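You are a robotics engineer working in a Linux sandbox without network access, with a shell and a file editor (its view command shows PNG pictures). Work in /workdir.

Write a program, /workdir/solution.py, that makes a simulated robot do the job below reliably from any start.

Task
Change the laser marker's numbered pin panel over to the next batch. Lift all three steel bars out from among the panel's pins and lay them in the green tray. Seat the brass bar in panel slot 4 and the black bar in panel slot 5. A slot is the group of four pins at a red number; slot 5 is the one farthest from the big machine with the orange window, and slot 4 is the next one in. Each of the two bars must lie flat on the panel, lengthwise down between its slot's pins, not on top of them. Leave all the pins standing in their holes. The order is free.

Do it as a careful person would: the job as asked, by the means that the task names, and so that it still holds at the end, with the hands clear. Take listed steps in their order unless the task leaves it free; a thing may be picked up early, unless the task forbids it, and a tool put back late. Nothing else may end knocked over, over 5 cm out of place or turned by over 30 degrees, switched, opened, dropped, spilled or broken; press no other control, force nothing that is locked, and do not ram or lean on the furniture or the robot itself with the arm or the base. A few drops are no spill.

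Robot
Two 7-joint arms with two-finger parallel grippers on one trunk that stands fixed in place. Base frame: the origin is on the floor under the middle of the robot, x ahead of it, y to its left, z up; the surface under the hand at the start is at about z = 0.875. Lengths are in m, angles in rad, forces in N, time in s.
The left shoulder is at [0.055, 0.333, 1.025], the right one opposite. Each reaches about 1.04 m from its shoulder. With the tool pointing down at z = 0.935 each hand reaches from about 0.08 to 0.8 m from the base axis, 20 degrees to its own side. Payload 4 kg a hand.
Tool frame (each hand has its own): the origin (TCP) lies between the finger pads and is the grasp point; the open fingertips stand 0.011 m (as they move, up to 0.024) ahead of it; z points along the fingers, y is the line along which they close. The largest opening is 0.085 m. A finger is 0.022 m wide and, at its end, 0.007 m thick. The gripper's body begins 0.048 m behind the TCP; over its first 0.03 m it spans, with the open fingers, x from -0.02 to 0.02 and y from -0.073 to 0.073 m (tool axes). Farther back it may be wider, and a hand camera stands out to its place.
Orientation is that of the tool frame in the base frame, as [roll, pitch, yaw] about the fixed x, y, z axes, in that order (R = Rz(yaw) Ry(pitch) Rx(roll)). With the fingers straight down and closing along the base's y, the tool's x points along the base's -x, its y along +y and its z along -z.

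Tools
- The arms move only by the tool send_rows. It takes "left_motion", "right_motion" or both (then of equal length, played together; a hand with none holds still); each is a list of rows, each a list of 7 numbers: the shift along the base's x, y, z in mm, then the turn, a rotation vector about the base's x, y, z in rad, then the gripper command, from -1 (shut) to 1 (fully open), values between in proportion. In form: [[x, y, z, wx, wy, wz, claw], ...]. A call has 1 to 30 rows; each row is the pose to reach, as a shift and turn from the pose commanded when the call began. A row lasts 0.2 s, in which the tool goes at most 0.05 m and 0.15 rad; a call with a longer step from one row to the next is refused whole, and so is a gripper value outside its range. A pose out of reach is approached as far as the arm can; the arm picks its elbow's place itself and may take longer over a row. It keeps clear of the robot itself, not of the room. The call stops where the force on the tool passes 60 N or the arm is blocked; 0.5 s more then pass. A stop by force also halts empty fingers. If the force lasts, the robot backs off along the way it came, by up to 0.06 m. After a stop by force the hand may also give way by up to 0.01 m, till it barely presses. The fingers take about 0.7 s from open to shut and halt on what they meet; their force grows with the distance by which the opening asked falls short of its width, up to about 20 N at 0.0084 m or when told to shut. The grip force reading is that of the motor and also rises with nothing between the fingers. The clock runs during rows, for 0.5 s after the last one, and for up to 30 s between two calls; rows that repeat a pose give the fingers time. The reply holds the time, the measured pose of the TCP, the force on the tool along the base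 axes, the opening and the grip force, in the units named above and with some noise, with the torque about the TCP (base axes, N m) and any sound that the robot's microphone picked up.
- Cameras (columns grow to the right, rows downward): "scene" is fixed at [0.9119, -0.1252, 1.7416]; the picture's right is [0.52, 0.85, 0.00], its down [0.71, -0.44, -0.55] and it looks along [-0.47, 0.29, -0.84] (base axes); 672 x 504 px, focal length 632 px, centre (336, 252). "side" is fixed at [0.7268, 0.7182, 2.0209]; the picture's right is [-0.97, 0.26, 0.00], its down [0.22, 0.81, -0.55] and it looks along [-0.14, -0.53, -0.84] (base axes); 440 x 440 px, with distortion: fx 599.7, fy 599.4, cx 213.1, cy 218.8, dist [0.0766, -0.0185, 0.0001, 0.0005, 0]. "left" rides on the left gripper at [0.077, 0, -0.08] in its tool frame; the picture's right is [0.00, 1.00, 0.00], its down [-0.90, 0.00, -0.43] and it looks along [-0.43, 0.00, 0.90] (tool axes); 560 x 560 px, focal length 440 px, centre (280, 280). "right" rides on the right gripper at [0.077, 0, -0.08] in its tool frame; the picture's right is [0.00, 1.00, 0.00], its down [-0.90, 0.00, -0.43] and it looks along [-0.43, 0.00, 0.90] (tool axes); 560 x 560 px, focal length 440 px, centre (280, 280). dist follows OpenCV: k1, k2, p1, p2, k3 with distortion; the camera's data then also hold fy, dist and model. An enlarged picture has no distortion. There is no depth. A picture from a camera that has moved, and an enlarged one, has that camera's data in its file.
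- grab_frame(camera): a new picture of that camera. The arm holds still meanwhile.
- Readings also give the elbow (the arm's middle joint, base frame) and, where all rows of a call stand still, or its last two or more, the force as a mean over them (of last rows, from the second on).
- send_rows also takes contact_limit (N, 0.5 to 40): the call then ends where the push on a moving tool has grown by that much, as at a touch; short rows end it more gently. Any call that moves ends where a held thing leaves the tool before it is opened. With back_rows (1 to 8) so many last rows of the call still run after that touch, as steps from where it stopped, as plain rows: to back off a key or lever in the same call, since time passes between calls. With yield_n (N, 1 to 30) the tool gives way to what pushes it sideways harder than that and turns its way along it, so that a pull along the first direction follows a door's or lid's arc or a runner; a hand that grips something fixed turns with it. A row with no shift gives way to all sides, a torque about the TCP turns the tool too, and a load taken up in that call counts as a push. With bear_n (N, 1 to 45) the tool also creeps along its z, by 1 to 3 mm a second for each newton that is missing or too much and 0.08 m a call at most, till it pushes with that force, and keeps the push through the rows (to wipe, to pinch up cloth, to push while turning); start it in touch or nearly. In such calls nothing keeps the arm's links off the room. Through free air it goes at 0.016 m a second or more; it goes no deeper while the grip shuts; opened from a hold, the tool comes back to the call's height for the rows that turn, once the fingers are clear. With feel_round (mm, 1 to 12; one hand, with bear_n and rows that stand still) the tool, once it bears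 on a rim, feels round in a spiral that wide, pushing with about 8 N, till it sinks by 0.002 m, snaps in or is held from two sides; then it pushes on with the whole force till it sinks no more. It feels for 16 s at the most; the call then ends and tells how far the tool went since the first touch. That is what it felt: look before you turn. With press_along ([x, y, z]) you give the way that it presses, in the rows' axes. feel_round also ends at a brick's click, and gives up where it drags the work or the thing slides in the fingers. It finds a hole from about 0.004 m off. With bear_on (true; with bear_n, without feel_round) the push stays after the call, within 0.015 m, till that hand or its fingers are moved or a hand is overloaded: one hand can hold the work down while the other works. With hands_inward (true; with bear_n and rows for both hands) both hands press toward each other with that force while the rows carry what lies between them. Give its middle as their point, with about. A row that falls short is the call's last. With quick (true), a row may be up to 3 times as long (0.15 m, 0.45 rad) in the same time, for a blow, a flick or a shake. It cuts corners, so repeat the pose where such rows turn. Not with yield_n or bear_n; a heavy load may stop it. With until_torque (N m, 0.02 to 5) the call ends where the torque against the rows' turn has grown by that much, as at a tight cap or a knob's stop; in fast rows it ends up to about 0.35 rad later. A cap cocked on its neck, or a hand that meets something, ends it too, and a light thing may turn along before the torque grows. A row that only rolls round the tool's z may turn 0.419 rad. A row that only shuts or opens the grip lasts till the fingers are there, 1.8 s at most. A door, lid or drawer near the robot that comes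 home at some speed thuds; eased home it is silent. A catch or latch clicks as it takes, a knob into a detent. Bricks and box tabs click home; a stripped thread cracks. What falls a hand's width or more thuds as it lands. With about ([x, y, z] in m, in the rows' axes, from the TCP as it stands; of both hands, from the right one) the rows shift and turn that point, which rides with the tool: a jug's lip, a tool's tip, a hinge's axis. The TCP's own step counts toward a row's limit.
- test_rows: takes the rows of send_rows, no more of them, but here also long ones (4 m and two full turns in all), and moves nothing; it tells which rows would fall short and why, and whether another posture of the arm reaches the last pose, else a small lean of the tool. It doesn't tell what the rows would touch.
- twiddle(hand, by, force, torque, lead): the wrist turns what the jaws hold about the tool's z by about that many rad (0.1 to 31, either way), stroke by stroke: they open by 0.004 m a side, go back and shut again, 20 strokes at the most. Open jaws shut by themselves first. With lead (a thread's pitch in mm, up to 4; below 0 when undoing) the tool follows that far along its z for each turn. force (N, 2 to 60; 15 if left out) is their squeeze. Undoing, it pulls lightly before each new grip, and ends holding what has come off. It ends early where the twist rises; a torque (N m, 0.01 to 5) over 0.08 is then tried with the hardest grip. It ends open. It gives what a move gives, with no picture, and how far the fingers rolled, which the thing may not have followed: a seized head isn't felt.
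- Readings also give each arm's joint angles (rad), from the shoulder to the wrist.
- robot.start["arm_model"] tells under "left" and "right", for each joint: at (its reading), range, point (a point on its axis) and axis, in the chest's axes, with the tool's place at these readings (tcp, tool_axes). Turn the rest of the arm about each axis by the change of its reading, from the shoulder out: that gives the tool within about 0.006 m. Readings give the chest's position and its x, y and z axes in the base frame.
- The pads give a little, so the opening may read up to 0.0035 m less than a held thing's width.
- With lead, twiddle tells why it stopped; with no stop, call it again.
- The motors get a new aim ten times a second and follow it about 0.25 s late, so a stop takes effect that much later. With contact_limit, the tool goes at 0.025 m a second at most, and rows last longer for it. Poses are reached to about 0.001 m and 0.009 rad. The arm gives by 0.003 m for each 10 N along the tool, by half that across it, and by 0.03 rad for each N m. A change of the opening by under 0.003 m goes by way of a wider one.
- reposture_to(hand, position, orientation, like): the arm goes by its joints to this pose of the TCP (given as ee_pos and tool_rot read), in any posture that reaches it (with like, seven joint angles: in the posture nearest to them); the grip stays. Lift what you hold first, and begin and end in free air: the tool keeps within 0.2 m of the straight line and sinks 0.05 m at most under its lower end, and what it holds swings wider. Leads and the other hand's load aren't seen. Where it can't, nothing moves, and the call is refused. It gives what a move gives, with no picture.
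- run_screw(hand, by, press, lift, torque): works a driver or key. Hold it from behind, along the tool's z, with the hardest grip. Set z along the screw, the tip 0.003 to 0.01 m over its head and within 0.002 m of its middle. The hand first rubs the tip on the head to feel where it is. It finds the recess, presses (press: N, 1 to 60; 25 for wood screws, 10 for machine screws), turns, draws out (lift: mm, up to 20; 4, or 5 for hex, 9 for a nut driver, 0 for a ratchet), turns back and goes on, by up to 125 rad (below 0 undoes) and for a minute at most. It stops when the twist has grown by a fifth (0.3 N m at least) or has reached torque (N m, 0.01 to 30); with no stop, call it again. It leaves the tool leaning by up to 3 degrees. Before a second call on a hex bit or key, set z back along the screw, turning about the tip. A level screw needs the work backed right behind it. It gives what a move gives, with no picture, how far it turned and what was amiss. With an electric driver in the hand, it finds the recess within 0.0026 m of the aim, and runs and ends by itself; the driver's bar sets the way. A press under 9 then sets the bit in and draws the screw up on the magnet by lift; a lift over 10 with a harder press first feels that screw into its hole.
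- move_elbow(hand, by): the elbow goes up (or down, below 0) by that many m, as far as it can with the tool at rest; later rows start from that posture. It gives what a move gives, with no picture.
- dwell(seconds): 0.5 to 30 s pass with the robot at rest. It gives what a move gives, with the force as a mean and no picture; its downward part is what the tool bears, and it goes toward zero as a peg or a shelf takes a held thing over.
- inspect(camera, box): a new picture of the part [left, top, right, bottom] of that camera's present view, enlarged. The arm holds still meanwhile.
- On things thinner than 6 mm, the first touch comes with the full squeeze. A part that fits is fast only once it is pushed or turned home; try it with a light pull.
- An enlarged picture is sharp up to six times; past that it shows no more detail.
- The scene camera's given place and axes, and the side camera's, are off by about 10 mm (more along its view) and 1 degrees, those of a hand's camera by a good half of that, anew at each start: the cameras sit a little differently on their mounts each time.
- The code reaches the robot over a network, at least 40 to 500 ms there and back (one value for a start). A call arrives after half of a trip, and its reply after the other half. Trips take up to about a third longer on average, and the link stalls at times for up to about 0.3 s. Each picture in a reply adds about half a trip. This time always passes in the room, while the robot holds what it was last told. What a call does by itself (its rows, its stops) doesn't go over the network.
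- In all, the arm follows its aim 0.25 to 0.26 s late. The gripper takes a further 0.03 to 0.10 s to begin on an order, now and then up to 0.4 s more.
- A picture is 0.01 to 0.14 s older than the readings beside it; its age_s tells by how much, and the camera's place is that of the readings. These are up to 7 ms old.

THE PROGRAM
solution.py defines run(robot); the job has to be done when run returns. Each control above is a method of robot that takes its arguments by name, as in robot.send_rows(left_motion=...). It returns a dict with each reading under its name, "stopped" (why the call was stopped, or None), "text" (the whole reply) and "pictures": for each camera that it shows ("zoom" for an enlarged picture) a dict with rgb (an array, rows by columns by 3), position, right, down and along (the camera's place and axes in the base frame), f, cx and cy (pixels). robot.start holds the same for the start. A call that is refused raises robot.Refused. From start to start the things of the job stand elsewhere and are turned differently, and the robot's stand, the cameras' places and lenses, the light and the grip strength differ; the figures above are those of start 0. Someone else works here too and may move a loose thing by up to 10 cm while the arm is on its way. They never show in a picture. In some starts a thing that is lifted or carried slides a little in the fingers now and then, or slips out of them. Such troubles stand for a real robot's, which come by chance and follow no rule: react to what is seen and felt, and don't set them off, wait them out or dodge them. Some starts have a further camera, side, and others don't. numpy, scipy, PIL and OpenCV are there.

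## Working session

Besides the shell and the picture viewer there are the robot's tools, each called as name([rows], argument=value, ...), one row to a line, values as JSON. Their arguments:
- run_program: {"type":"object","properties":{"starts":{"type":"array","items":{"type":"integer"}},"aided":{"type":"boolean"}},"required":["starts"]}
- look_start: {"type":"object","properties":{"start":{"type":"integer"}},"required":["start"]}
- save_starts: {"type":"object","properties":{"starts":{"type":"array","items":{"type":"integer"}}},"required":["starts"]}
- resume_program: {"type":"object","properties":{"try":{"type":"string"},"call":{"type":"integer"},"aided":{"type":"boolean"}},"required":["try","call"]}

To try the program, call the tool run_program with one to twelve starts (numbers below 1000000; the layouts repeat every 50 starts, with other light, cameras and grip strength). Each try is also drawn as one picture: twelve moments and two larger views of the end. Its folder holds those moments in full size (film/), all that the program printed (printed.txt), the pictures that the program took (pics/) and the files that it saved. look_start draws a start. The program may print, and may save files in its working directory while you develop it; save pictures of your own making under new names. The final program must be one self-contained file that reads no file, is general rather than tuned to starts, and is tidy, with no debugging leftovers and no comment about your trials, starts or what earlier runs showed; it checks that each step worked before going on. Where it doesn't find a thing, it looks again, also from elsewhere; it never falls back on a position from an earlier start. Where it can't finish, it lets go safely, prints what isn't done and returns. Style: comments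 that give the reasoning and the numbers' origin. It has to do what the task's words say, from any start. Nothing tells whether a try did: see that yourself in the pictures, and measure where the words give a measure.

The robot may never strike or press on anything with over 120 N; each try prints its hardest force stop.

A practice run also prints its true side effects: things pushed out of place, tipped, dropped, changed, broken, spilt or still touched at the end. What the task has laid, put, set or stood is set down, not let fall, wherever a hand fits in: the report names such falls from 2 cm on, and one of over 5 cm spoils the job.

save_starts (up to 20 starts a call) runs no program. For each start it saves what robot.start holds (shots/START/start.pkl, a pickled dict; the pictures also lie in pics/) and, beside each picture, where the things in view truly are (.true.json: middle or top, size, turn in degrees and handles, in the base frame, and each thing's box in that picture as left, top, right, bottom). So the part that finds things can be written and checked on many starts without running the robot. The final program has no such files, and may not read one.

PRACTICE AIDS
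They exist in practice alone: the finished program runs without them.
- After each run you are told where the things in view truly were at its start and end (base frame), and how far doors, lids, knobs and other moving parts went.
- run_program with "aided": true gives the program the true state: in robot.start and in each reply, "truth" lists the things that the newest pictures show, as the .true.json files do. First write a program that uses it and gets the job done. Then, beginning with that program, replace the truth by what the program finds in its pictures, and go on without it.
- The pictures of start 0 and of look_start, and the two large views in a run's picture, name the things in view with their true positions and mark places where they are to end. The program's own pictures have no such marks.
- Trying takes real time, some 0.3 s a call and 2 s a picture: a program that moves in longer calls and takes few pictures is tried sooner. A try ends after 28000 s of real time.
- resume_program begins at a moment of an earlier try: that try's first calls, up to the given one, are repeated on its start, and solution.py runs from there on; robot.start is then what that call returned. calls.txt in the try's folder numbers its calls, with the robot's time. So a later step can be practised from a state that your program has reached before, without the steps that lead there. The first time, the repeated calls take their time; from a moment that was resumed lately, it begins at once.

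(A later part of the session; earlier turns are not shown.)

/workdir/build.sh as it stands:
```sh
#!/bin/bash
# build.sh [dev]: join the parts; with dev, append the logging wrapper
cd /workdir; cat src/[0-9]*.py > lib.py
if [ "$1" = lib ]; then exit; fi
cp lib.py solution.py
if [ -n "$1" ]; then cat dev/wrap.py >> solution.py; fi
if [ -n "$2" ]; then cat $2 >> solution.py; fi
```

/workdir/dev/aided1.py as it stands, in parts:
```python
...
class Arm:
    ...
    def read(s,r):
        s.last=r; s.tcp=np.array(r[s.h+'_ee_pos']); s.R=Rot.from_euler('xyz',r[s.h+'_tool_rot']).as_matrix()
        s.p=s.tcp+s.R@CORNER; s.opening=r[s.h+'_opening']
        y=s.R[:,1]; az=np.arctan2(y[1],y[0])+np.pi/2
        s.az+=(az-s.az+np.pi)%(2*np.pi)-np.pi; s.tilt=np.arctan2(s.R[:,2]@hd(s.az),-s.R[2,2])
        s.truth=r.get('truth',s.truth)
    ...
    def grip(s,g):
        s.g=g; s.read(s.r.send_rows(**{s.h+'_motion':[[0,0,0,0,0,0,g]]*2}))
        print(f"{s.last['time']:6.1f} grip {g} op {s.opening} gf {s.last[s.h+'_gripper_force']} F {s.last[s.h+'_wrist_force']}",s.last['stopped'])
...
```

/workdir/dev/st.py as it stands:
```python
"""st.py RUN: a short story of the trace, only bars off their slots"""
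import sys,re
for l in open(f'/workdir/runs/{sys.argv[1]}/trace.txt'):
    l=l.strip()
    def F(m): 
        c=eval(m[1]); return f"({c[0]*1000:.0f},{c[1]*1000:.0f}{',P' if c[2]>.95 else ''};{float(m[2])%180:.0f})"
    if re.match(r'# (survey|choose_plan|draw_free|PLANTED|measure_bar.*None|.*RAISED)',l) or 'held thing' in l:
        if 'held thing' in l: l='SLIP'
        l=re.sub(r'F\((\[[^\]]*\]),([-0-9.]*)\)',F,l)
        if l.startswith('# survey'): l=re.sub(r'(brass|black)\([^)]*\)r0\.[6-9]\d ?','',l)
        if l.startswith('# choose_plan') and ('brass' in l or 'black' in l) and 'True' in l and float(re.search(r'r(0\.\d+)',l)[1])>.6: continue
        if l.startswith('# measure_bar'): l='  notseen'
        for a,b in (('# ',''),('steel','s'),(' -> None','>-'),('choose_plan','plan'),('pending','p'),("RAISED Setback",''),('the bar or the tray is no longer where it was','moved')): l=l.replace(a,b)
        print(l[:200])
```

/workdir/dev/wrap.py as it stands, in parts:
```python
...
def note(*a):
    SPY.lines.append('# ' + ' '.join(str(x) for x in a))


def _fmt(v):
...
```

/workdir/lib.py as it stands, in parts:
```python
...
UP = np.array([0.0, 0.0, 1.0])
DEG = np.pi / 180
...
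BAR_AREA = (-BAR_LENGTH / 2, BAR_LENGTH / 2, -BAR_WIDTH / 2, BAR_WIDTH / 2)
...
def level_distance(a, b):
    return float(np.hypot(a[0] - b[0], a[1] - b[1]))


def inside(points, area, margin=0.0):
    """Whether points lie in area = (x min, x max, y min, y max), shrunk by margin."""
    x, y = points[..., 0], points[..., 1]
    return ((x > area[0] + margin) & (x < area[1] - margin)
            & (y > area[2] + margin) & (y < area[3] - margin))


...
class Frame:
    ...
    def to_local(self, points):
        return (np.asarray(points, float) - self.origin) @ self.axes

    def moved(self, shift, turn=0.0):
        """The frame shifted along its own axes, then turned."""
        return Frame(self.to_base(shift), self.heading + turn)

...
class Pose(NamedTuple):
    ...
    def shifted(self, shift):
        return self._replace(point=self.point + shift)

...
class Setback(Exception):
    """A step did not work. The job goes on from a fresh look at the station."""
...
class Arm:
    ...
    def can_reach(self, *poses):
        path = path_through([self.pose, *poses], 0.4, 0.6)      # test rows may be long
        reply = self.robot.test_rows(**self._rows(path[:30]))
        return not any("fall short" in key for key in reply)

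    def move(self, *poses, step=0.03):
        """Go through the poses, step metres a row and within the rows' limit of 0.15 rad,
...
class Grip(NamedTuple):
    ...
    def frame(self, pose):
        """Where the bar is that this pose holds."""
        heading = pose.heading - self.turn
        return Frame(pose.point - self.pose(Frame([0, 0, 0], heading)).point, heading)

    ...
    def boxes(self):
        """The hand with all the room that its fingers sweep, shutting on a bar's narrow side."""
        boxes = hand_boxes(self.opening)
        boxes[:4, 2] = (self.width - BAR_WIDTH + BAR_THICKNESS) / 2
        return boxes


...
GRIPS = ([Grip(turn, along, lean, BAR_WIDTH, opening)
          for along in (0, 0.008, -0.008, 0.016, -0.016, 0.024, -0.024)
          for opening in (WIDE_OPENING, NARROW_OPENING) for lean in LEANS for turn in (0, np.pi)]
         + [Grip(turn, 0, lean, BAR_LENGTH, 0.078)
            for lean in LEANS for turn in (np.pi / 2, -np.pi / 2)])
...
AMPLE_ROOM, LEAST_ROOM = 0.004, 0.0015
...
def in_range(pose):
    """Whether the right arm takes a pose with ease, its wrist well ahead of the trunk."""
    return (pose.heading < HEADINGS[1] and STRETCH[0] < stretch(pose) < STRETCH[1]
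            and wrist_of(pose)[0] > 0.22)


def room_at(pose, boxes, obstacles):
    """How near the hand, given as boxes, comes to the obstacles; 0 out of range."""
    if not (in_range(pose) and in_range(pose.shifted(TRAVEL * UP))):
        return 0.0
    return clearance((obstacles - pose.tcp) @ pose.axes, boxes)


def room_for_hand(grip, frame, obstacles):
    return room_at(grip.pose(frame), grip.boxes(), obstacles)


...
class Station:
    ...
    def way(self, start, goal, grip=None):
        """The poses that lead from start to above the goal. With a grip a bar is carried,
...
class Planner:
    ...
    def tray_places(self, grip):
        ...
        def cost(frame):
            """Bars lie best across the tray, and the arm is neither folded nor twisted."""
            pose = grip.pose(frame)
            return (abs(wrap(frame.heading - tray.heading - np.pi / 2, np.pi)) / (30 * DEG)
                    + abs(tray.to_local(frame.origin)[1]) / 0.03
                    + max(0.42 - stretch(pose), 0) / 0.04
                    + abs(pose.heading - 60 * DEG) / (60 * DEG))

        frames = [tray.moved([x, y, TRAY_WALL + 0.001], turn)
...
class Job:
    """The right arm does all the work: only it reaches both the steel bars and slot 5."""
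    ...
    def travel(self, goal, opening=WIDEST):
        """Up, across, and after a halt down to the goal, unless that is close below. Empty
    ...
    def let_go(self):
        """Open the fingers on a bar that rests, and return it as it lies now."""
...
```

run_program(starts=[106,109,124,129], aided=true)

```text
start 106: the program ran to its end; ended at 684 s after 238 calls; force stops 0; side effects: none; picture: runs/025_start106/film.png
truly, at the start (base frame, m): steel bar middle [0.725, 0.179, 0.965], turned 135.0 degrees; done tray top [0.418, -0.086, 0.88], turned -48.0 degrees; brass bar middle [0.509, 0.014, 0.878], turned 135.0 degrees; panel slot 4 top [0.722, 0.176, 0.962], turned 135.0 degrees; black aluminium bar middle [0.566, -0.056, 0.88], turned 57.0 degrees; panel slot 5 top [0.672, 0.227, 0.962], turned 135.0 degrees; steel bar middle [0.773, 0.126, 0.965], turned 135.0 degrees; steel bar middle [0.823, 0.075, 0.965], turned 135.0 degrees; gauge plunger middle [0.392, 0.717, 1.012], slid to -0.0 (shut 0.0, open 0.014); degreaser spray middle [0.251, 0.774, 1.01], turned -60.0 degrees; thickness gauge middle [0.375, 0.7, 0.98], turned 135.0 degrees; marked-parts tray middle [0.418, -0.086, 0.882], turned -48.0 degrees; glass cleaner spray middle [0.191, 0.884, 1.01], turned -75.0 degrees; parts scale middle [0.53, 0.573, 0.884], turned 135.0 degrees; parts scale tare button middle [0.552, 0.672, 0.894], slid to -0.0 (shut 0.0, open 0.002); rubber stamp middle [0.523, 0.778, 0.914], turned 135.0 degrees
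truly, at the end (base frame, m): steel bar middle [0.394, -0.061, 0.883], turned -168.0 degrees; done tray top [0.418, -0.086, 0.88], turned -48.0 degrees; brass bar middle [0.722, 0.176, 0.965], turned -45.0 degrees; panel slot 4 top [0.722, 0.176, 0.962], turned 135.0 degrees; black aluminium bar middle [0.673, 0.227, 0.965], turned 135.0 degrees; panel slot 5 top [0.672, 0.227, 0.962], turned 135.0 degrees; steel bar middle [0.446, -0.12, 0.884], turned 177.0 degrees; steel bar middle [0.426, -0.114, 0.883], turned 179.0 degrees; gauge plunger middle [0.392, 0.717, 1.012], slid to -0.0 (shut 0.0, open 0.014); degreaser spray middle [0.251, 0.774, 1.01], turned -60.0 degrees; thickness gauge middle [0.375, 0.7, 0.98], turned 135.0 degrees; station three button flap middle [0.613, -0.494, 0.893], turned to -0.0 degrees (shut 0.0, open 115.0); station three start button middle [0.618, -0.499, 0.891], slid to -0.0 (shut 0.0, open 0.004); marked-parts tray middle [0.418, -0.086, 0.882], turned -48.0 degrees; glass cleaner spray middle [0.191, 0.884, 1.01], turned -75.0 degrees; station two button flap middle [0.79, -0.317, 0.893], turned to -0.0 degrees (shut 0.0, open 115.0)
truly, parts that move: gauge plunger slides from 0 (shut) to 14 (open) mm: -0 at the start, -0 to -0 on the way, -0 at the end; parts scale tare button slides from 0 (shut) to 2 (open) mm: -0 at the start, -0 to -0 on the way, -0 at the end; station three button flap turns from 0 (shut) to 115 (open) degrees: -0 at the start, -0 to -0 on the way, -0 at the end; station two button flap turns from 0 (shut) to 115 (open) degrees: -0 at the start, -0 to -0 on the way, -0 at the end; station two start button slides from 0 (shut) to 4 (open) mm: -0 at the start, -0 to -0 on the way, -0 at the end; station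 three start button slides from 0 (shut) to 4 (open) mm: -0 at the start, -0 to -0 on the way, -0 at the end
Setback: planted
Setback: stopped in row 6 (right hand): the held thing left the tool; the commanded pose is now the measured one
Not done: 1 of the steel bars could not be laid in the tray.

start 109: the program ran to its end; ended at 823 s after 332 calls; force stops 0; side effects: none; picture: runs/025_start109/film.png
truly, at the start (base frame, m): steel bar middle [0.69, 0.215, 0.965], turned 135.0 degrees; done tray top [0.355, -0.078, 0.88], turned -175.0 degrees; brass bar middle [0.474, 0.049, 0.878], turned 135.0 degrees; panel slot 4 top [0.687, 0.212, 0.962], turned 135.0 degrees; black aluminium bar middle [0.544, -0.021, 0.88], turned 135.0 degrees; panel slot 5 top [0.636, 0.262, 0.962], turned 135.0 degrees; steel bar middle [0.737, 0.161, 0.965], turned 135.0 degrees; steel bar middle [0.788, 0.111, 0.965], turned 135.0 degrees; marked-parts tray middle [0.355, -0.078, 0.882], turned -175.0 degrees; locating pin middle [0.61, 0.251, 0.963], turned 135.0 degrees; locating pin middle [0.625, 0.236, 0.963], turned 135.0 degrees; locating pin middle [0.647, 0.288, 0.963], turned 135.0 degrees; locating pin middle [0.661, 0.201, 0.963], turned 135.0 degrees
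truly, at the end (base frame, m): steel bar middle [0.419, -0.071, 0.884], turned -156.0 degrees; done tray top [0.355, -0.078, 0.88], turned -175.0 degrees; brass bar middle [0.688, 0.211, 0.965], turned 135.0 degrees; panel slot 4 top [0.687, 0.212, 0.962], turned 135.0 degrees; black aluminium bar middle [0.638, 0.264, 0.965], turned 135.0 degrees; panel slot 5 top [0.636, 0.262, 0.962], turned 135.0 degrees; steel bar middle [0.396, -0.07, 0.883], turned -161.0 degrees; steel bar middle [0.352, -0.076, 0.883], turned -146.0 degrees; gauge lever middle [0.321, 0.788, 1.07], turned to -0.0 degrees (shut 0.0, open 30.0); gauge plunger middle [0.356, 0.752, 1.012], slid to -0.0 (shut 0.0, open 0.014); degreaser spray trigger middle [0.197, 0.841, 1.1], turned to -0.0 degrees (shut 0.0, open 20.0); degreaser spray middle [0.216, 0.81, 1.01], turned -60.0 degrees; thickness gauge middle [0.339, 0.735, 0.98], turned 135.0 degrees; marked-parts tray middle [0.355, -0.078, 0.882], turned -175.0 degrees; station three button flap middle [0.577, -0.459, 0.893], turned to -0.0 degrees (shut 0.0, open 115.0); station three start button middle [0.583, -0.464, 0.891], slid to -0.0 (shut 0.0, open 0.004)
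truly, parts that move: gauge lever turns from 0 (shut) to 30 (open) degrees: -0 at the start, -0 to -0 on the way, -0 at the end; gauge plunger slides from 0 (shut) to 14 (open) mm: -0 at the start, -0 to -0 on the way, -0 at the end; degreaser spray trigger turns from 0 (shut) to 20 (open) degrees: -0 at the start, -0 to -0 on the way, -0 at the end; station two button flap turns from 0 (shut) to 115 (open) degrees: -0 at the start, -0 to -0 on the way, -0 at the end; station three button flap turns from 0 (shut) to 115 (open) degrees: -0 at the start, -0 to -0 on the way, -0 at the end; station three start button slides from 0 (shut) to 4 (open) mm: -0 at the start, -0 to -0 on the way, -0 at the end
Setback: planted
Setback: the bar or the tray is no longer where it was
Setback: the bar or the tray is no longer where it was
Not done: 1 of the steel bars could not be laid in the tray.

start 124: the program ran to its end; ended at 521 s after 230 calls; force stops 0; side effects: none; picture: runs/025_start124/film.png
truly, at the start (base frame, m): steel bar middle [0.69, 0.215, 0.965], turned 135.0 degrees; done tray top [0.454, -0.168, 0.88], turned -82.0 degrees; brass bar middle [0.474, 0.049, 0.878], turned 135.0 degrees; panel slot 4 top [0.687, 0.212, 0.962], turned 135.0 degrees; black aluminium bar middle [0.544, -0.021, 0.88], turned 135.0 degrees; panel slot 5 top [0.636, 0.262, 0.962], turned 135.0 degrees; steel bar middle [0.737, 0.161, 0.965], turned 135.0 degrees; steel bar middle [0.788, 0.111, 0.965], turned 135.0 degrees; marked-parts tray middle [0.454, -0.168, 0.882], turned -82.0 degrees; locating pin middle [0.61, 0.251, 0.963], turned 135.0 degrees; locating pin middle [0.625, 0.236, 0.963], turned 135.0 degrees; locating pin middle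 [0.647, 0.288, 0.963], turned 135.0 degrees
truly, at the end (base frame, m): steel bar middle [0.436, -0.129, 0.884], turned 157.0 degrees; done tray top [0.454, -0.168, 0.88], turned -82.0 degrees; brass bar middle [0.688, 0.212, 0.965], turned 135.0 degrees; panel slot 4 top [0.687, 0.212, 0.962], turned 135.0 degrees; black aluminium bar middle [0.637, 0.264, 0.965], turned 135.0 degrees; panel slot 5 top [0.636, 0.262, 0.962], turned 135.0 degrees; steel bar middle [0.47, -0.146, 0.884], turned -7.0 degrees; steel bar middle [0.458, -0.213, 0.883], turned -143.0 degrees; gauge lever middle [0.321, 0.788, 1.07], turned to -0.0 degrees (shut 0.0, open 30.0); marked-parts tray middle [0.454, -0.168, 0.882], turned -82.0 degrees; gauge plunger middle [0.356, 0.752, 1.012], slid to -0.0 (shut 0.0, open 0.014); degreaser spray middle [0.216, 0.81, 1.01], turned -60.0 degrees; thickness gauge middle [0.339, 0.735, 0.98], turned 135.0 degrees; parts scale middle [0.495, 0.608, 0.884], turned 135.0 degrees; glass cleaner spray middle [0.156, 0.919, 1.01], turned -75.0 degrees; station three button flap middle [0.577, -0.459, 0.893], turned to -0.0 degrees (shut 0.0, open 115.0)
truly, parts that move: gauge lever turns from 0 (shut) to 30 (open) degrees: -0 at the start, -0 to -0 on the way, -0 at the end; gauge plunger slides from 0 (shut) to 14 (open) mm: -0 at the start, -0 to -0 on the way, -0 at the end; station three button flap turns from 0 (shut) to 115 (open) degrees: -0 at the start, -0 to -0 on the way, -0 at the end; station three start button slides from 0 (shut) to 4 (open) mm: -0 at the start, -0 to -0 on the way, -0 at the end; station two button flap turns from 0 (shut) to 115 (open) degrees: -0 at the start, -0 to -0 on the way, -0 at the end; station two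 start button slides from 0 (shut) to 4 (open) mm: -0 at the start, -0 to -0 on the way, -0 at the end
Setback: stopped in row 9 (right hand): the held thing left the tool; the commanded pose is now the measured one
Setback: planted
Setback: the bar or the tray is no longer where it was
The panel is changed over.

start 129: the program ran to its end; ended at 876 s after 431 calls; force stops 0; side effects: steel bar was let fall 2 cm into its place; picture: runs/025_start129/film.png
truly, at the start (base frame, m): steel bar middle [0.69, 0.215, 0.965], turned 135.0 degrees; done tray top [0.375, 0.045, 0.879], turned 38.0 degrees; brass bar middle [0.475, 0.049, 0.878], turned 133.0 degrees; panel slot 4 top [0.687, 0.212, 0.962], turned 135.0 degrees; black aluminium bar middle [0.525, -0.035, 0.88], turned -60.0 degrees; panel slot 5 top [0.636, 0.262, 0.962], turned 135.0 degrees; steel bar middle [0.737, 0.161, 0.965], turned 135.0 degrees; steel bar middle [0.788, 0.111, 0.965], turned 135.0 degrees; marked-parts tray middle [0.375, 0.045, 0.881], turned 38.0 degrees; locating pin middle [0.61, 0.251, 0.963], turned 135.0 degrees; locating pin middle [0.625, 0.236, 0.963], turned 135.0 degrees; locating pin middle [0.647, 0.288, 0.963], turned 135.0 degrees; locating pin middle [0.662, 0.273, 0.963], turned 135.0 degrees; locating pin middle [0.661, 0.201, 0.963], turned 135.0 degrees; locating pin middle [0.676, 0.186, 0.963], turned 135.0 degrees; locating pin middle [0.698, 0.238, 0.963], turned 135.0 degrees
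truly, at the end (base frame, m): steel bar middle [0.375, 0.046, 0.888], turned -143.0 degrees; done tray top [0.375, 0.045, 0.879], turned 38.0 degrees; brass bar middle [0.686, 0.211, 0.965], turned -45.0 degrees; panel slot 4 top [0.687, 0.212, 0.962], turned 135.0 degrees; black aluminium bar middle [0.637, 0.263, 0.965], turned -45.0 degrees; panel slot 5 top [0.636, 0.262, 0.962], turned 135.0 degrees; steel bar middle [0.371, 0.051, 0.882], turned -141.0 degrees; steel bar middle [0.422, 0.084, 0.882], turned -142.0 degrees; station three button flap middle [0.577, -0.459, 0.893], turned to -0.0 degrees (shut 0.0, open 115.0); station three start button middle [0.583, -0.464, 0.891], slid to -0.0 (shut 0.0, open 0.004); station two button flap middle [0.754, -0.282, 0.893], turned to -0.0 degrees (shut 0.0, open 115.0); station two start button middle [0.759, -0.287, 0.891], slid to -0.0 (shut 0.0, open 0.004); parts scale middle [0.495, 0.608, 0.884], turned 135.0 degrees; marked-parts tray middle [0.375, 0.045, 0.881], turned 38.0 degrees; station three upper jaw middle [0.697, -0.565, 0.931], slid to -0.0 (shut 0.0, open 0.004); station three lower jaw middle [0.697, -0.565, 0.911], slid to -0.0 (shut 0.0, open 0.004)
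truly, parts that move: station three button flap turns from 0 (shut) to 115 (open) degrees: -0 at the start, -0 to -0 on the way, -0 at the end; station three start button slides from 0 (shut) to 4 (open) mm: -0 at the start, -0 to -0 on the way, -0 at the end; station two button flap turns from 0 (shut) to 115 (open) degrees: -0 at the start, -0 to -0 on the way, -0 at the end; station two start button slides from 0 (shut) to 4 (open) mm: -0 at the start, -0 to -0 on the way, -0 at the end; station three upper jaw slides from 0 (shut) to 4 (open) mm: -0 at the start, -0 to -0 on the way, -0 at the end; station three lower jaw slides from 0 (shut) to 4 (open) mm: -0 at the start, -0 to -0 on the way, -0 at the end
Setback: planted
Setback: stopped in row 10 (right hand): the held thing left the tool; the commanded pose is now the measured one
Setback: the bar or the tray is no longer where it was
Not done: 1 of the steel bars could not be laid in the tray.
```

```bash
cd /workdir && ./build.sh && for r in 106 109 129; do echo == $r; python dev/st.py 025_start$r; done
```

```text
== 106
survey tray (416,-85;132)[s(771,126,P;45)r0.76 s(821,76,P;45)r0.75 s(723,181,P;45)r0.60] p 5>-
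plan [s(771,126,P;45)r0.76] -> [G(t0 a0 l46 o0.028) (446,-118;87) True]
plan [s(821,76,P;45)r0.75] -> [G(t0 a0 l46 o0.028) (399,-39;132) True]
PLANTED (441,-116;79)
survey tray (416,-85;132)[s(423,-113;89)r0.95 s(443,-119;89)r0.91 s(723,180,P;45)r0.73] p 4>-
plan [s(723,180,P;45)r0.73] -> [G(t0 a0 l46 o0.028) (396,-62;102) True]
plan [s(423,-113;89)r0.95]>-
plan [s(423,-113;89)r0.95]>-
SLIP
SLIP
survey tray (416,-85;132)[s(423,-113;89)r0.95 s(444,-119;89)r0.88 s(392,-59;101)r0.87 brass(528,30;65)r0.54] p 2>-
plan [s(423,-113;89)r0.95]>-
plan [brass(528,30;65)r0.54] -> [G(t0 a0 l46 o0.028) (721,177,P;45) True]
plan [s(423,-113;89)r0.95]>-
survey tray (416,-85;132)[s(423,-113;89)r0.95 s(444,-118;89)r0.90 s(392,-58;101)r0.87 brass(721,177,P;45)r0.57] p 1>-
plan [s(423,-113;89)r0.95]>-
draw_free [s(423,-113;89)r0.95] -> False
survey tray (416,-85;132)[s(423,-114;89)r0.95 s(391,-60;101)r0.90 s(444,-118;89)r0.90 s(340,-9;41)r0.34 black(764,-203;45)r0.34 brass(644,182,P;45)r0.31] p 2>-
plan [s(423,-114;89)r0.95]>-
plan [s(340,-9;41)r0.34]>-
draw_free [s(423,-114;89)r0.95] -> False
draw_free [s(340,-9;41)r0.34] -> False
survey tray (416,-85;132)[s(424,-112;89)r0.93 s(442,-119;89)r0.91 s(391,-61;101)r0.91 s(499,-91;133)r0.36 s(507,-140;45)r0.34 black(758,-208;45)r0.32 brass(644,182,P;45)r0.32] p 3>-
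plan [s(424,-112;89)r0.93]>-
plan [s(499,-91;133)r0.36]>-
plan [s(507,-140;45)r0.34]>-
draw_free [s(424,-112;89)r0.93] -> False
draw_free [s(499,-91;133)r0.36] -> False
draw_free [s(507,-140;45)r0.34] -> False
== 109
survey tray (352,-76;4)[s(737,162,P;45)r0.71 s(689,216,P;45)r0.66 s(787,112,P;45)r0.65] p 5>-
plan [s(737,162,P;45)r0.71] -> [G(t0 a0 l46 o0.028) (397,-72;110) True]
plan [s(689,216,P;45)r0.66] -> [G(t0 a0 l46 o0.028) (352,-76;124) True]
PLANTED (418,-71;126)
survey tray (352,-76;4)[s(394,-69;109)r0.94 s(418,-68;113)r0.90 s(787,111,P;45)r0.58] p 4>-
plan [s(787,111,P;45)r0.58] -> [G(t0 a0 l46 o0.028) (352,-76;124) True]
plan [s(418,-68;113)r0.90]>-
plan [s(418,-68;113)r0.90]>-
plan [s(418,-68;113)r0.90]>-
survey tray (352,-76;4)[s(395,-69;109)r0.94 s(417,-69;113)r0.91 s(351,-75;125)r0.90 ] p 1>-
plan [s(417,-69;113)r0.91]>-
draw_free [s(417,-69;113)r0.91] -> False
survey tray (353,-77;4)[s(418,-70;113)r0.94 s(395,-68;109)r0.93 s(351,-74;125)r0.92 black(660,-236;45)r0.34 brass(607,219,P;45)r0.33 s(704,114,P;45)r0.33] p 2>-
plan [s(418,-70;113)r0.94]>-
plan [s(704,114,P;45)r0.33] -> [G(t0 a0 l46 o0.028) (308,-81;124) True]
  notseen
pick ('moved')
survey tray (353,-77;4)[s(394,-69;109)r0.95 s(351,-76;125)r0.93 s(418,-71;113)r0.91 black(696,-200;45)r0.33 brass(609,217,P;45)r0.32 s(699,123,P;25)r0.32] p 2>-
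plan [s(418,-71;113)r0.91]>-
plan [s(699,123,P;25)r0.32] -> [G(t180 a0 l46 o0.028) (308,-81;124) True]
  notseen
pick ('moved')
survey tray (353,-77;4)[s(395,-69;109)r0.95 s(418,-69;113)r0.93 s(351,-75;125)r0.92 brass(609,216,P;45)r0.34 black(664,-233;45)r0.32 s(624,267,P;45)r0.31] p 2>-
plan [s(418,-69;113)r0.93]>-
plan [s(624,267,P;45)r0.31]>-
draw_free [s(418,-69;113)r0.93] -> False
draw_free [s(624,267,P;45)r0.31] -> False
survey tray (353,-77;4)[s(395,-69;109)r0.94 s(417,-70;113)r0.92 s(351,-75;125)r0.92 brass(603,215,P;45)r0.33 black(668,-229;45)r0.32 black(242,-32;85)r0.31] p 1>-
plan [s(417,-70;113)r0.92]>-
draw_free [s(417,-70;113)r0.92] -> False
== 129
survey tray (374,47;38)[s(737,162,P;45)r0.80 s(689,216,P;45)r0.79 s(787,112,P;45)r0.79] p 5>-
plan [s(737,162,P;45)r0.80] -> [G(t0 a0 l46 o0.028) (374,47;128) True]
plan [s(689,216,P;45)r0.79] -> [G(t0 a0 l46 o0.028) (421,84;128) True]
PLANTED (364,44;114)
survey tray (374,47;38)[s(376,48;129)r0.88 s(357,44;133)r0.85 s(788,111,P;45)r0.74] p 4>-
plan [s(788,111,P;45)r0.74] -> [G(t0 a0 l46 o0.028) (421,84;128) True]
plan [s(357,44;133)r0.85]>-
plan [s(357,44;133)r0.85]>-
plan [brass(475,48;45)r0.83] -> [G(t90 a0 l46 o0.078) (506,19;90) False]
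survey tray (374,47;38)[s(422,85;129)r0.90 s(376,48;129)r0.86 s(357,42;133)r0.81 ] p 2>-
plan [s(357,42;133)r0.81]>-
plan [s(357,42;133)r0.81]>-
survey tray (374,47;38)[s(421,84;129)r0.89 s(376,47;129)r0.87 s(357,43;133)r0.83 ] p 1>-
plan [s(357,43;133)r0.83]>-
draw_free [s(357,43;133)r0.83] -> True
survey tray (374,47;38)[s(344,31;133)r0.89 s(422,85;129)r0.89 s(376,47;129)r0.84 ] p 1>-
plan [s(344,31;133)r0.89] -> [G(t0 a0 l46 o0.018) (326,10;128) True]
SLIP
survey tray (374,47;38)[s(422,85;129)r0.91 s(384,46;113)r0.83 s(705,115,P;45)r0.35] p 2>-
plan [s(384,46;113)r0.83] -> [G(t0 a0 l46 o0.028) (374,47;128) True]
plan [s(705,115,P;45)r0.35] -> [G(t0 a0 l46 o0.028) (326,10;128) True]
  notseen
pick ('moved')
survey tray (374,47;38)[s(422,85;129)r0.91 s(373,51;129)r0.79 ] p 0>-
survey tray (374,47;38)[s(422,84;129)r0.90 s(376,50;129)r0.80 black(714,-184;45)r0.32] p 0>-
survey tray (374,47;38)[s(422,85;129)r0.91 s(373,51;129)r0.79 black(657,-240;45)r0.31] p 0>-
```

```bash
cd /workdir && python dev/st.py 025_start124; python - <<'EOF'
def sub(path, old, new):
    s = open(path).read()
    assert s.count(old) == 1, (path, old[:60], s.count(old))
    open(path, 'w').write(s.replace(old, new))
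sub('src/60_plan.py', '''            """Bars lie best across the tray, and the arm is neither folded nor twisted."""
            pose = grip.pose(frame)
''', '''            """Bars lie best across the tray, and the arm is neither folded nor twisted.
            Where one was laid it may still lie, even if another has hidden it."""
            pose = grip.pose(frame)
            was_used = any(level_distance(frame.origin, old.origin) < 0.03 for old in station.laid)
''')
sub('src/60_plan.py', '''                    + abs(pose.heading - 60 * DEG) / (60 * DEG))
''', '''                    + abs(pose.heading - 60 * DEG) / (60 * DEG) + 5 * was_used)
''')
EOF
cat > dev/hook3.py <<'EOF'


# ---- development only: put steel bars across the rim or across laid bars where no grip fits
_lay = Job.lay_in_tray
_count = [0]


def _lay2(job, place):
    st, (bar, grip) = job.station, job.held
    _count[0] += 1
    if _count[0] not in (2, 4):
        return _lay(job, place)
    rng = np.random.default_rng([_count[0], int(abs(job.robot.start['right_ee_pos'][1]) * 1e4)])
    obstacles = st.obstacles()
    for _ in range(1500):
        f = st.tray.moved([rng.uniform(-.09, .09), rng.uniform(-.05, .05), 0.004], rng.uniform(0, 2 * np.pi))
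        pose = grip.pose(f.moved(0.011 * UP))
        loc = f.to_local(obstacles); under = loc[inside(loc, BAR_AREA, 0.0005)]
        if not len(under) or np.ptp(under[:, 1]) < 0.007 or np.ptp(under[:, 0]) > 0.03:
            continue
        if not in_range(pose) or room_at(pose, grip.boxes(), st.fixtures) < .01:
            continue
        if any(room_for_hand(g, f, obstacles) > LEAST_ROOM for g in GRIPS):
            continue
        if job.arm.can_reach(*st.way(job.arm.pose, pose, grip), pose):
            job.travel(pose.shifted(0.015 * UP)); job.arm.move(pose, step=0.005); job.let_go()
            job.arm.move(pose.shifted(0.02 * UP), step=0.005)
            note('PLANTED', _fmt(f))
            raise Setback('planted')
    _lay(job, place)


Job.lay_in_tray = _lay2
EOF
./build.sh dev dev/hook3.py; awk 'length>100' lib.py
```

```text
survey tray (453,-170;98)[s(788,110,P;45)r0.82 s(738,161,P;45)r0.78 s(690,213,P;45)r0.70] p 5>-
plan [s(788,110,P;45)r0.82] -> [G(t0 a0 l46 o0.028) (459,-214;128) True]
plan [s(738,161,P;45)r0.78] -> [G(t0 a0 l46 o0.028) (469,-152;82) True]
SLIP
survey tray (453,-170;98)[s(457,-214;129)r0.91 s(701,89,P;69)r0.79 s(690,215,P;45)r0.70] p 4>-
plan [s(701,89,P;69)r0.79] -> [G(t0 a0 l46 o0.028) (469,-152;82) True]
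plan [s(690,215,P;45)r0.70] -> [G(t0 a0 l46 o0.028) (431,-142;112) True]
PLANTED (489,-181;77)
survey tray (453,-170;98)[s(471,-145;81)r0.85 s(458,-214;129)r0.80 s(490,-182;77)r0.78] p 3>-
plan [s(490,-182;77)r0.78] -> [G(t0 a0.016 l46 o0.018) (438,-126;98) True]
  notseen
pick ('moved')
survey tray (453,-170;98)[s(458,-215;129)r0.83 s(471,-146;81)r0.81 s(490,-182;77)r0.80] p 3>-
plan [s(490,-182;77)r0.80] -> [G(t0 a0.016 l46 o0.018) (438,-126;98) True]
survey tray (453,-170;98)[s(470,-147;85)r0.81 s(458,-215;129)r0.77 s(548,-140;1)r0.56] p 3>-
plan [s(548,-140;1)r0.56] -> [G(t180 a0 l25 o0.028) (438,-126;68) True]
survey tray (453,-170;98)[s(436,-129;69)r0.88 s(457,-214;129)r0.83 s(470,-147;85)r0.80 ] p 0>-
```

run_program(starts=[103,109,113,118], aided=true)

```text
start 103: the program ran to its end; ended at 436 s after 220 calls; force stops 0; side effects: none; picture: runs/026_start103/film.png
truly, at the start (base frame, m): steel bar middle [0.69, 0.215, 0.965], turned 135.0 degrees; done tray top [0.372, -0.02, 0.879], turned 72.0 degrees; brass bar middle [0.474, 0.049, 0.878], turned 135.0 degrees; panel slot 4 top [0.687, 0.212, 0.962], turned 135.0 degrees; black aluminium bar middle [0.544, -0.021, 0.88], turned 135.0 degrees; panel slot 5 top [0.636, 0.262, 0.962], turned 135.0 degrees; steel bar middle [0.737, 0.161, 0.965], turned 135.0 degrees; steel bar middle [0.788, 0.111, 0.965], turned 135.0 degrees; marked-parts tray middle [0.372, -0.02, 0.881], turned 72.0 degrees; locating pin middle [0.61, 0.251, 0.963], turned 135.0 degrees; locating pin middle [0.625, 0.236, 0.963], turned 135.0 degrees; locating pin middle [0.661, 0.201, 0.963], turned 135.0 degrees; locating pin middle [0.647, 0.288, 0.963], turned 135.0 degrees; locating pin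 middle [0.662, 0.273, 0.963], turned 135.0 degrees; locating pin middle [0.676, 0.186, 0.963], turned 135.0 degrees; locating pin middle [0.698, 0.238, 0.963], turned 135.0 degrees
truly, at the end (base frame, m): steel bar middle [0.369, -0.018, 0.882], turned -138.0 degrees; done tray top [0.371, -0.02, 0.879], turned 72.0 degrees; brass bar middle [0.688, 0.211, 0.965], turned 135.0 degrees; panel slot 4 top [0.687, 0.212, 0.962], turned 135.0 degrees; black aluminium bar middle [0.636, 0.263, 0.965], turned 135.0 degrees; panel slot 5 top [0.636, 0.262, 0.962], turned 135.0 degrees; steel bar middle [0.356, -0.063, 0.882], turned -137.0 degrees; steel bar middle [0.385, 0.025, 0.882], turned -138.0 degrees; gauge lever middle [0.321, 0.788, 1.07], turned to -0.0 degrees (shut 0.0, open 30.0); gauge plunger middle [0.356, 0.752, 1.012], slid to -0.0 (shut 0.0, open 0.014); marked-parts tray middle [0.371, -0.02, 0.881], turned 72.0 degrees; thickness gauge middle [0.339, 0.735, 0.98], turned 135.0 degrees; parts scale middle [0.495, 0.608, 0.884], turned 135.0 degrees; station three button flap middle [0.577, -0.459, 0.893], turned to -0.0 degrees (shut 0.0, open 115.0); station two button flap middle [0.754, -0.282, 0.893], turned to -0.0 degrees (shut 0.0, open 115.0); rubber stamp middle [0.488, 0.813, 0.914], turned 135.0 degrees
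truly, parts that move: gauge lever turns from 0 (shut) to 30 (open) degrees: -0 at the start, -0 to -0 on the way, -0 at the end; gauge plunger slides from 0 (shut) to 14 (open) mm: -0 at the start, -0 to -0 on the way, -0 at the end; station three button flap turns from 0 (shut) to 115 (open) degrees: -0 at the start, -0 to -0 on the way, -0 at the end; station two button flap turns from 0 (shut) to 115 (open) degrees: -0 at the start, -0 to -0 on the way, -0 at the end; station two start button slides from 0 (shut) to 4 (open) mm: -0 at the start, -0 to -0 on the way, -0 at the end
Setback: planted
Setback: planted
The panel is changed over.

start 109: the program ran to its end; ended at 665 s after 264 calls; force stops 0; side effects: none; picture: runs/026_start109/film.png
truly, at the start (base frame, m): steel bar middle [0.69, 0.215, 0.965], turned 135.0 degrees; done tray top [0.355, -0.078, 0.88], turned -175.0 degrees; brass bar middle [0.474, 0.049, 0.878], turned 135.0 degrees; panel slot 4 top [0.687, 0.212, 0.962], turned 135.0 degrees; black aluminium bar middle [0.544, -0.021, 0.88], turned 135.0 degrees; panel slot 5 top [0.636, 0.262, 0.962], turned 135.0 degrees; steel bar middle [0.737, 0.161, 0.965], turned 135.0 degrees; steel bar middle [0.788, 0.111, 0.965], turned 135.0 degrees; marked-parts tray middle [0.355, -0.078, 0.882], turned -175.0 degrees; locating pin middle [0.61, 0.251, 0.963], turned 135.0 degrees; locating pin middle [0.625, 0.236, 0.963], turned 135.0 degrees; locating pin middle [0.647, 0.288, 0.963], turned 135.0 degrees; locating pin middle [0.661, 0.201, 0.963], turned 135.0 degrees
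truly, at the end (base frame, m): steel bar middle [0.413, -0.069, 0.884], turned -158.0 degrees; done tray top [0.355, -0.078, 0.88], turned -175.0 degrees; brass bar middle [0.688, 0.211, 0.965], turned 135.0 degrees; panel slot 4 top [0.687, 0.212, 0.962], turned 135.0 degrees; black aluminium bar middle [0.636, 0.262, 0.965], turned 135.0 degrees; panel slot 5 top [0.636, 0.262, 0.962], turned 135.0 degrees; steel bar middle [0.322, -0.078, 0.883], turned 35.0 degrees; steel bar middle [0.367, -0.077, 0.883], turned -160.0 degrees; gauge lever middle [0.321, 0.788, 1.07], turned to -0.0 degrees (shut 0.0, open 30.0); gauge plunger middle [0.356, 0.752, 1.012], slid to -0.0 (shut 0.0, open 0.014); degreaser spray trigger middle [0.197, 0.841, 1.1], turned to -0.0 degrees (shut 0.0, open 20.0); marked-parts tray middle [0.355, -0.078, 0.882], turned -175.0 degrees; degreaser spray middle [0.216, 0.81, 1.01], turned -60.0 degrees; thickness gauge middle [0.339, 0.735, 0.98], turned 135.0 degrees; parts scale middle [0.495, 0.608, 0.884], turned 135.0 degrees; glass cleaner spray middle [0.156, 0.919, 1.01], turned -75.0 degrees
truly, parts that move: gauge lever turns from 0 (shut) to 30 (open) degrees: -0 at the start, -0 to -0 on the way, -0 at the end; gauge plunger slides from 0 (shut) to 14 (open) mm: -0 at the start, -0 to -0 on the way, -0 at the end; degreaser spray trigger turns from 0 (shut) to 20 (open) degrees: -0 at the start, -0 to -0 on the way, -0 at the end; station two button flap turns from 0 (shut) to 115 (open) degrees: -0 at the start, -0 to -0 on the way, -0 at the end
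Setback: planted
Setback: planted
Setback: the bar or the tray is no longer where it was
Setback: the bar or the tray is no longer where it was
Setback: a finger came down on something
The panel is changed over.

start 113: the program ran to its end; ended at 790 s after 360 calls; force stops 0; side effects: none; picture: runs/026_start113/film.png
truly, at the start (base frame, m): steel bar middle [0.725, 0.179, 0.965], turned 135.0 degrees; done tray top [0.37, -0.045, 0.879], turned -155.0 degrees; brass bar middle [0.509, 0.014, 0.878], turned 135.0 degrees; panel slot 4 top [0.722, 0.176, 0.962], turned 135.0 degrees; black aluminium bar middle [0.585, -0.076, 0.88], turned 67.0 degrees; panel slot 5 top [0.672, 0.227, 0.962], turned 135.0 degrees; steel bar middle [0.773, 0.126, 0.965], turned 135.0 degrees; steel bar middle [0.823, 0.075, 0.965], turned 135.0 degrees; marked-parts tray middle [0.37, -0.045, 0.881], turned -155.0 degrees; locating pin middle [0.646, 0.216, 0.963], turned 135.0 degrees; locating pin middle [0.661, 0.201, 0.963], turned 135.0 degrees; locating pin middle [0.683, 0.253, 0.963], turned 135.0 degrees; locating pin middle [0.696, 0.165, 0.963], turned 135.0 degrees; locating pin middle [0.711, 0.15, 0.963], turned 135.0 degrees; locating pin middle [0.698, 0.238, 0.963], turned 135.0 degrees
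truly, at the end (base frame, m): steel bar middle [0.33, -0.065, 0.882], turned 40.0 degrees; done tray top [0.37, -0.045, 0.879], turned -155.0 degrees; brass bar middle [0.723, 0.177, 0.965], turned 135.0 degrees; panel slot 4 top [0.722, 0.176, 0.962], turned 135.0 degrees; black aluminium bar middle [0.674, 0.228, 0.965], turned 135.0 degrees; panel slot 5 top [0.672, 0.227, 0.962], turned 135.0 degrees; steel bar middle [0.401, -0.032, 0.882], turned -156.0 degrees; steel bar middle [0.37, -0.045, 0.882], turned -156.0 degrees; gauge plunger middle [0.392, 0.717, 1.012], slid to -0.0 (shut 0.0, open 0.014); degreaser spray middle [0.251, 0.774, 1.01], turned -60.0 degrees; marked-parts tray middle [0.37, -0.045, 0.881], turned -155.0 degrees; thickness gauge middle [0.375, 0.7, 0.98], turned 135.0 degrees; glass cleaner spray middle [0.191, 0.884, 1.01], turned -75.0 degrees; station three button flap middle [0.613, -0.494, 0.893], turned to -0.0 degrees (shut 0.0, open 115.0); parts scale middle [0.53, 0.573, 0.884], turned 135.0 degrees; station three start button middle [0.618, -0.499, 0.891], slid to -0.0 (shut 0.0, open 0.004)
truly, parts that move: gauge plunger slides from 0 (shut) to 14 (open) mm: -0 at the start, -0 to -0 on the way, -0 at the end; station three button flap turns from 0 (shut) to 115 (open) degrees: -0 at the start, -0 to -0 on the way, -0 at the end; station three start button slides from 0 (shut) to 4 (open) mm: -0 at the start, -0 to -0 on the way, -0 at the end; station two button flap turns from 0 (shut) to 115 (open) degrees: -0 at the start, -0 to -0 on the way, -0 at the end; station two start button slides from 0 (shut) to 4 (open) mm: -0 at the start, -0 to -0 on the way, -0 at the end
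Setback: planted
Setback: stopped in row 8 (right hand): the held thing left the tool; the commanded pose is now the measured one
Setback: planted
Setback: the bar or the tray is no longer where it was
Setback: the bar or the tray is no longer where it was
Setback: the bar or the tray is no longer where it was
Setback: the fingers did not shut on the bar alone
Setback: the fingers did not shut on the bar alone
The panel is changed over.

start 118: the program ran to its end; ended at 500 s after 210 calls; force stops 0; side effects: none; picture: runs/026_start118/film.png
truly, at the start (base frame, m): steel bar middle [0.69, 0.215, 0.965], turned 135.0 degrees; done tray top [0.46, -0.155, 0.881], turned 174.0 degrees; brass bar middle [0.474, 0.049, 0.878], turned 135.0 degrees; panel slot 4 top [0.687, 0.212, 0.962], turned 135.0 degrees; black aluminium bar middle [0.527, -0.019, 0.88], turned -93.0 degrees; panel slot 5 top [0.636, 0.262, 0.962], turned 135.0 degrees; steel bar middle [0.737, 0.161, 0.965], turned 135.0 degrees; steel bar middle [0.788, 0.111, 0.965], turned 135.0 degrees; marked-parts tray middle [0.46, -0.155, 0.883], turned 174.0 degrees; locating pin middle [0.61, 0.251, 0.963], turned 135.0 degrees; locating pin middle [0.625, 0.236, 0.963], turned 135.0 degrees; locating pin middle [0.647, 0.288, 0.963], turned 135.0 degrees; locating pin middle [0.662, 0.273, 0.963], turned 135.0 degrees; locating pin middle [0.661, 0.201, 0.963], turned 135.0 degrees; locating pin middle [0.676, 0.186, 0.963], turned 135.0 degrees; locating pin middle [0.698, 0.238, 0.963], turned 135.0 degrees
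truly, at the end (base frame, m): steel bar middle [0.444, -0.154, 0.883], turned -169.0 degrees; done tray top [0.461, -0.155, 0.881], turned 175.0 degrees; brass bar middle [0.687, 0.212, 0.965], turned 135.0 degrees; panel slot 4 top [0.687, 0.212, 0.962], turned 135.0 degrees; black aluminium bar middle [0.638, 0.263, 0.965], turned -45.0 degrees; panel slot 5 top [0.636, 0.262, 0.962], turned 135.0 degrees; steel bar middle [0.505, -0.159, 0.884], turned 174.0 degrees; steel bar middle [0.398, -0.151, 0.883], turned -171.0 degrees; gauge lever middle [0.321, 0.788, 1.07], turned to -0.0 degrees (shut 0.0, open 30.0); marked-parts tray middle [0.461, -0.155, 0.883], turned 175.0 degrees; gauge plunger middle [0.356, 0.752, 1.012], slid to -0.0 (shut 0.0, open 0.014); degreaser spray middle [0.216, 0.81, 1.01], turned -60.0 degrees; thickness gauge middle [0.339, 0.735, 0.98], turned 135.0 degrees; parts scale middle [0.495, 0.608, 0.884], turned 135.0 degrees; rubber stamp middle [0.488, 0.813, 0.914], turned 135.0 degrees; station two button flap middle [0.754, -0.282, 0.893], turned to -0.0 degrees (shut 0.0, open 115.0)
truly, parts that move: gauge lever turns from 0 (shut) to 30 (open) degrees: -0 at the start, -0 to -0 on the way, -0 at the end; gauge plunger slides from 0 (shut) to 14 (open) mm: -0 at the start, -0 to -0 on the way, -0 at the end; station two button flap turns from 0 (shut) to 115 (open) degrees: -0 at the start, -0 to -0 on the way, -0 at the end; station two start button slides from 0 (shut) to 4 (open) mm: -0 at the start, -0 to -0 on the way, -0 at the end
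Setback: planted
Setback: planted
The panel is changed over.
```

```bash
cd /workdir && ./build.sh && cp -r src dev/src_v7 && for r in 109 113; do echo == $r; python dev/st.py 026_start$r; done
```

```text
== 109
survey tray (352,-76;4)[s(688,216,P;45)r0.75 s(737,162,P;45)r0.74 s(787,111,P;45)r0.72] p 5>-
plan [s(688,216,P;45)r0.75] -> [G(t0 a0 l46 o0.028) (412,-71;110) True]
plan [s(737,162,P;45)r0.74] -> [G(t0 a0 l46 o0.028) (367,-75;110) True]
PLANTED (434,-104;98)
survey tray (352,-76;4)[s(432,-104;97)r0.74 s(787,111,P;45)r0.68 s(409,-67;105)r0.56] p 4>-
plan [s(787,111,P;45)r0.68] -> [G(t0 a0 l46 o0.028) (367,-75;110) True]
plan [s(432,-104;97)r0.74] -> [G(t0 a-0.016 l46 o0.018) (322,-78;124) True]
survey tray (352,-76;4)[s(410,-68;109)r0.92 s(366,-76;109)r0.87 s(437,-165;89)r0.63] p 3>-
plan [s(437,-165;89)r0.63] -> [G(t0 a0 l46 o0.028) (322,-78;124) True]
PLANTED (411,-108;132)
survey tray (352,-76;4)[s(408,-107;129)r0.89 s(366,-76;109)r0.88 s(410,-68;109)r0.86 ] p 3>-
plan [s(408,-107;129)r0.89] -> [G(t0 a-0.016 l46 o0.018) (322,-78;124) True]
  notseen
pick ('moved')
survey tray (352,-76;4)[s(366,-76;109)r0.86 s(411,-68;109)r0.85 s(407,-106;129)r0.82] p 3>-
plan [s(407,-106;129)r0.82] -> [G(t0 a-0.016 l46 o0.018) (322,-78;124) True]
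  notseen
pick ('moved')
survey tray (352,-76;4)[s(366,-76;109)r0.89 s(410,-68;109)r0.86 s(407,-105;129)r0.85] p 3>-
plan [s(407,-105;129)r0.85] -> [G(t0 a-0.024 l46 o0.018) (322,-78;124) True]
pick ('a finger came down on something')
survey tray (352,-76;4)[s(366,-76;109)r0.87 s(409,-100;125)r0.86 s(412,-67;113)r0.79] p 3>-
plan [s(409,-100;125)r0.86] -> [G(t0 a-0.024 l25 o0.018) (322,-78;124) True]
survey tray (352,-76;4)[s(411,-68;113)r0.90 s(366,-75;109)r0.83 s(436,-161;89)r0.59] p 3>-
plan [s(436,-161;89)r0.59] -> [G(t0 a0 l46 o0.028) (322,-78;124) True]
survey tray (352,-76;4)[s(320,-76;125)r0.94 s(411,-68;113)r0.92 s(366,-76;109)r0.88 ] p 0>-
== 113
survey tray (371,-43;24)[s(774,126,P;45)r0.75 s(726,180,P;45)r0.70 s(824,76,P;45)r0.67] p 5>-
plan [s(774,126,P;45)r0.75] -> [G(t0 a0 l46 o0.028) (399,-31;114) True]
plan [s(726,180,P;45)r0.70] -> [G(t0 a0 l46 o0.028) (358,-49;114) True]
PLANTED (410,-4;127)
survey tray (370,-45;24)[s(407,-6;125)r0.77 s(400,-30;113)r0.69 s(823,76,P;45)r0.63] p 4>-
plan [s(823,76,P;45)r0.63] -> [G(t0 a0 l46 o0.028) (356,-51;114) True]
SLIP
survey tray (370,-45;24)[s(400,-32;117)r0.79 s(406,-5;125)r0.77 s(770,79,P;77)r0.73] p 4>-
plan [s(770,79,P;77)r0.73] -> [G(t0 a0 l46 o0.018) (356,-51;114) True]
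PLANTED (398,-57;137)
survey tray (370,-45;24)[s(394,-58;133)r0.93 s(407,-5;125)r0.74 s(400,-32;113)r0.63] p 4>-
plan [s(394,-58;133)r0.93] -> [G(t0 a-0.024 l46 o0.018) (356,-51;114) True]
survey tray (370,-45;24)[s(407,-5;125)r0.73 s(400,-29;113)r0.67 s(444,-111;89)r0.59] p 4>-
plan [s(407,-5;125)r0.73] -> [G(t0 a0.024 l46 o0.018) (356,-51;114) True]
  notseen
pick ('moved')
survey tray (370,-45;24)[s(407,-5;125)r0.76 s(401,-30;113)r0.65 s(444,-112;89)r0.61] p 4>-
plan [s(407,-5;125)r0.76] -> [G(t0 a0.016 l46 o0.018) (370,-45;114) True]
  notseen
pick ('moved')
survey tray (370,-45;24)[s(407,-5;125)r0.76 s(401,-31;113)r0.63 s(444,-112;89)r0.50] p 4>-
plan [s(407,-5;125)r0.76] -> [G(t0 a0.024 l46 o0.018) (356,-51;114) True]
  notseen
pick ('moved')
survey tray (370,-45;24)[s(407,-5;125)r0.75 s(444,-112;89)r0.66 s(400,-29;113)r0.65] p 4>-
plan [s(407,-5;125)r0.75] -> [G(t0 a0.024 l12 o0.018) (356,-51;114) True]
pick ('the fingers did not shut on the bar alone')
survey tray (370,-45;24)[s(407,-5;125)r0.73 s(401,-30;113)r0.65 s(445,-113;89)r0.64] p 4>-
plan [s(407,-5;125)r0.73] -> [G(t0 a0.016 l12 o0.018) (356,-51;114) True]
pick ('the fingers did not shut on the bar alone')
survey tray (370,-45;24)[s(409,-6;125)r0.80 s(401,-31;117)r0.76 s(444,-112;89)r0.53] p 4>-
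plan [s(409,-6;125)r0.80] -> [G(t0 a0.016 l25 o0.018) (356,-51;114) True]
survey tray (370,-45;24)[s(402,-30;113)r0.78 s(444,-111;89)r0.65 s(502,-87;1)r0.57] p 4>-
plan [s(444,-111;89)r0.65] -> [G(t0 a0 l46 o0.028) (370,-45;114) True]
plan [s(502,-87;1)r0.57] -> [G(t180 a0 l46 o0.028) (329,-63;129) True]
survey tray (368,-43;24)[s(329,-63;129)r0.88 s(402,-31;113)r0.82 s(370,-42;113)r0.80 ] p 0>-
```

```bash
cd /workdir && ./build.sh dev && df -h /workdir | tail -1
```

```text
/dev/vda        252G  3.9G   78G   5% /
```

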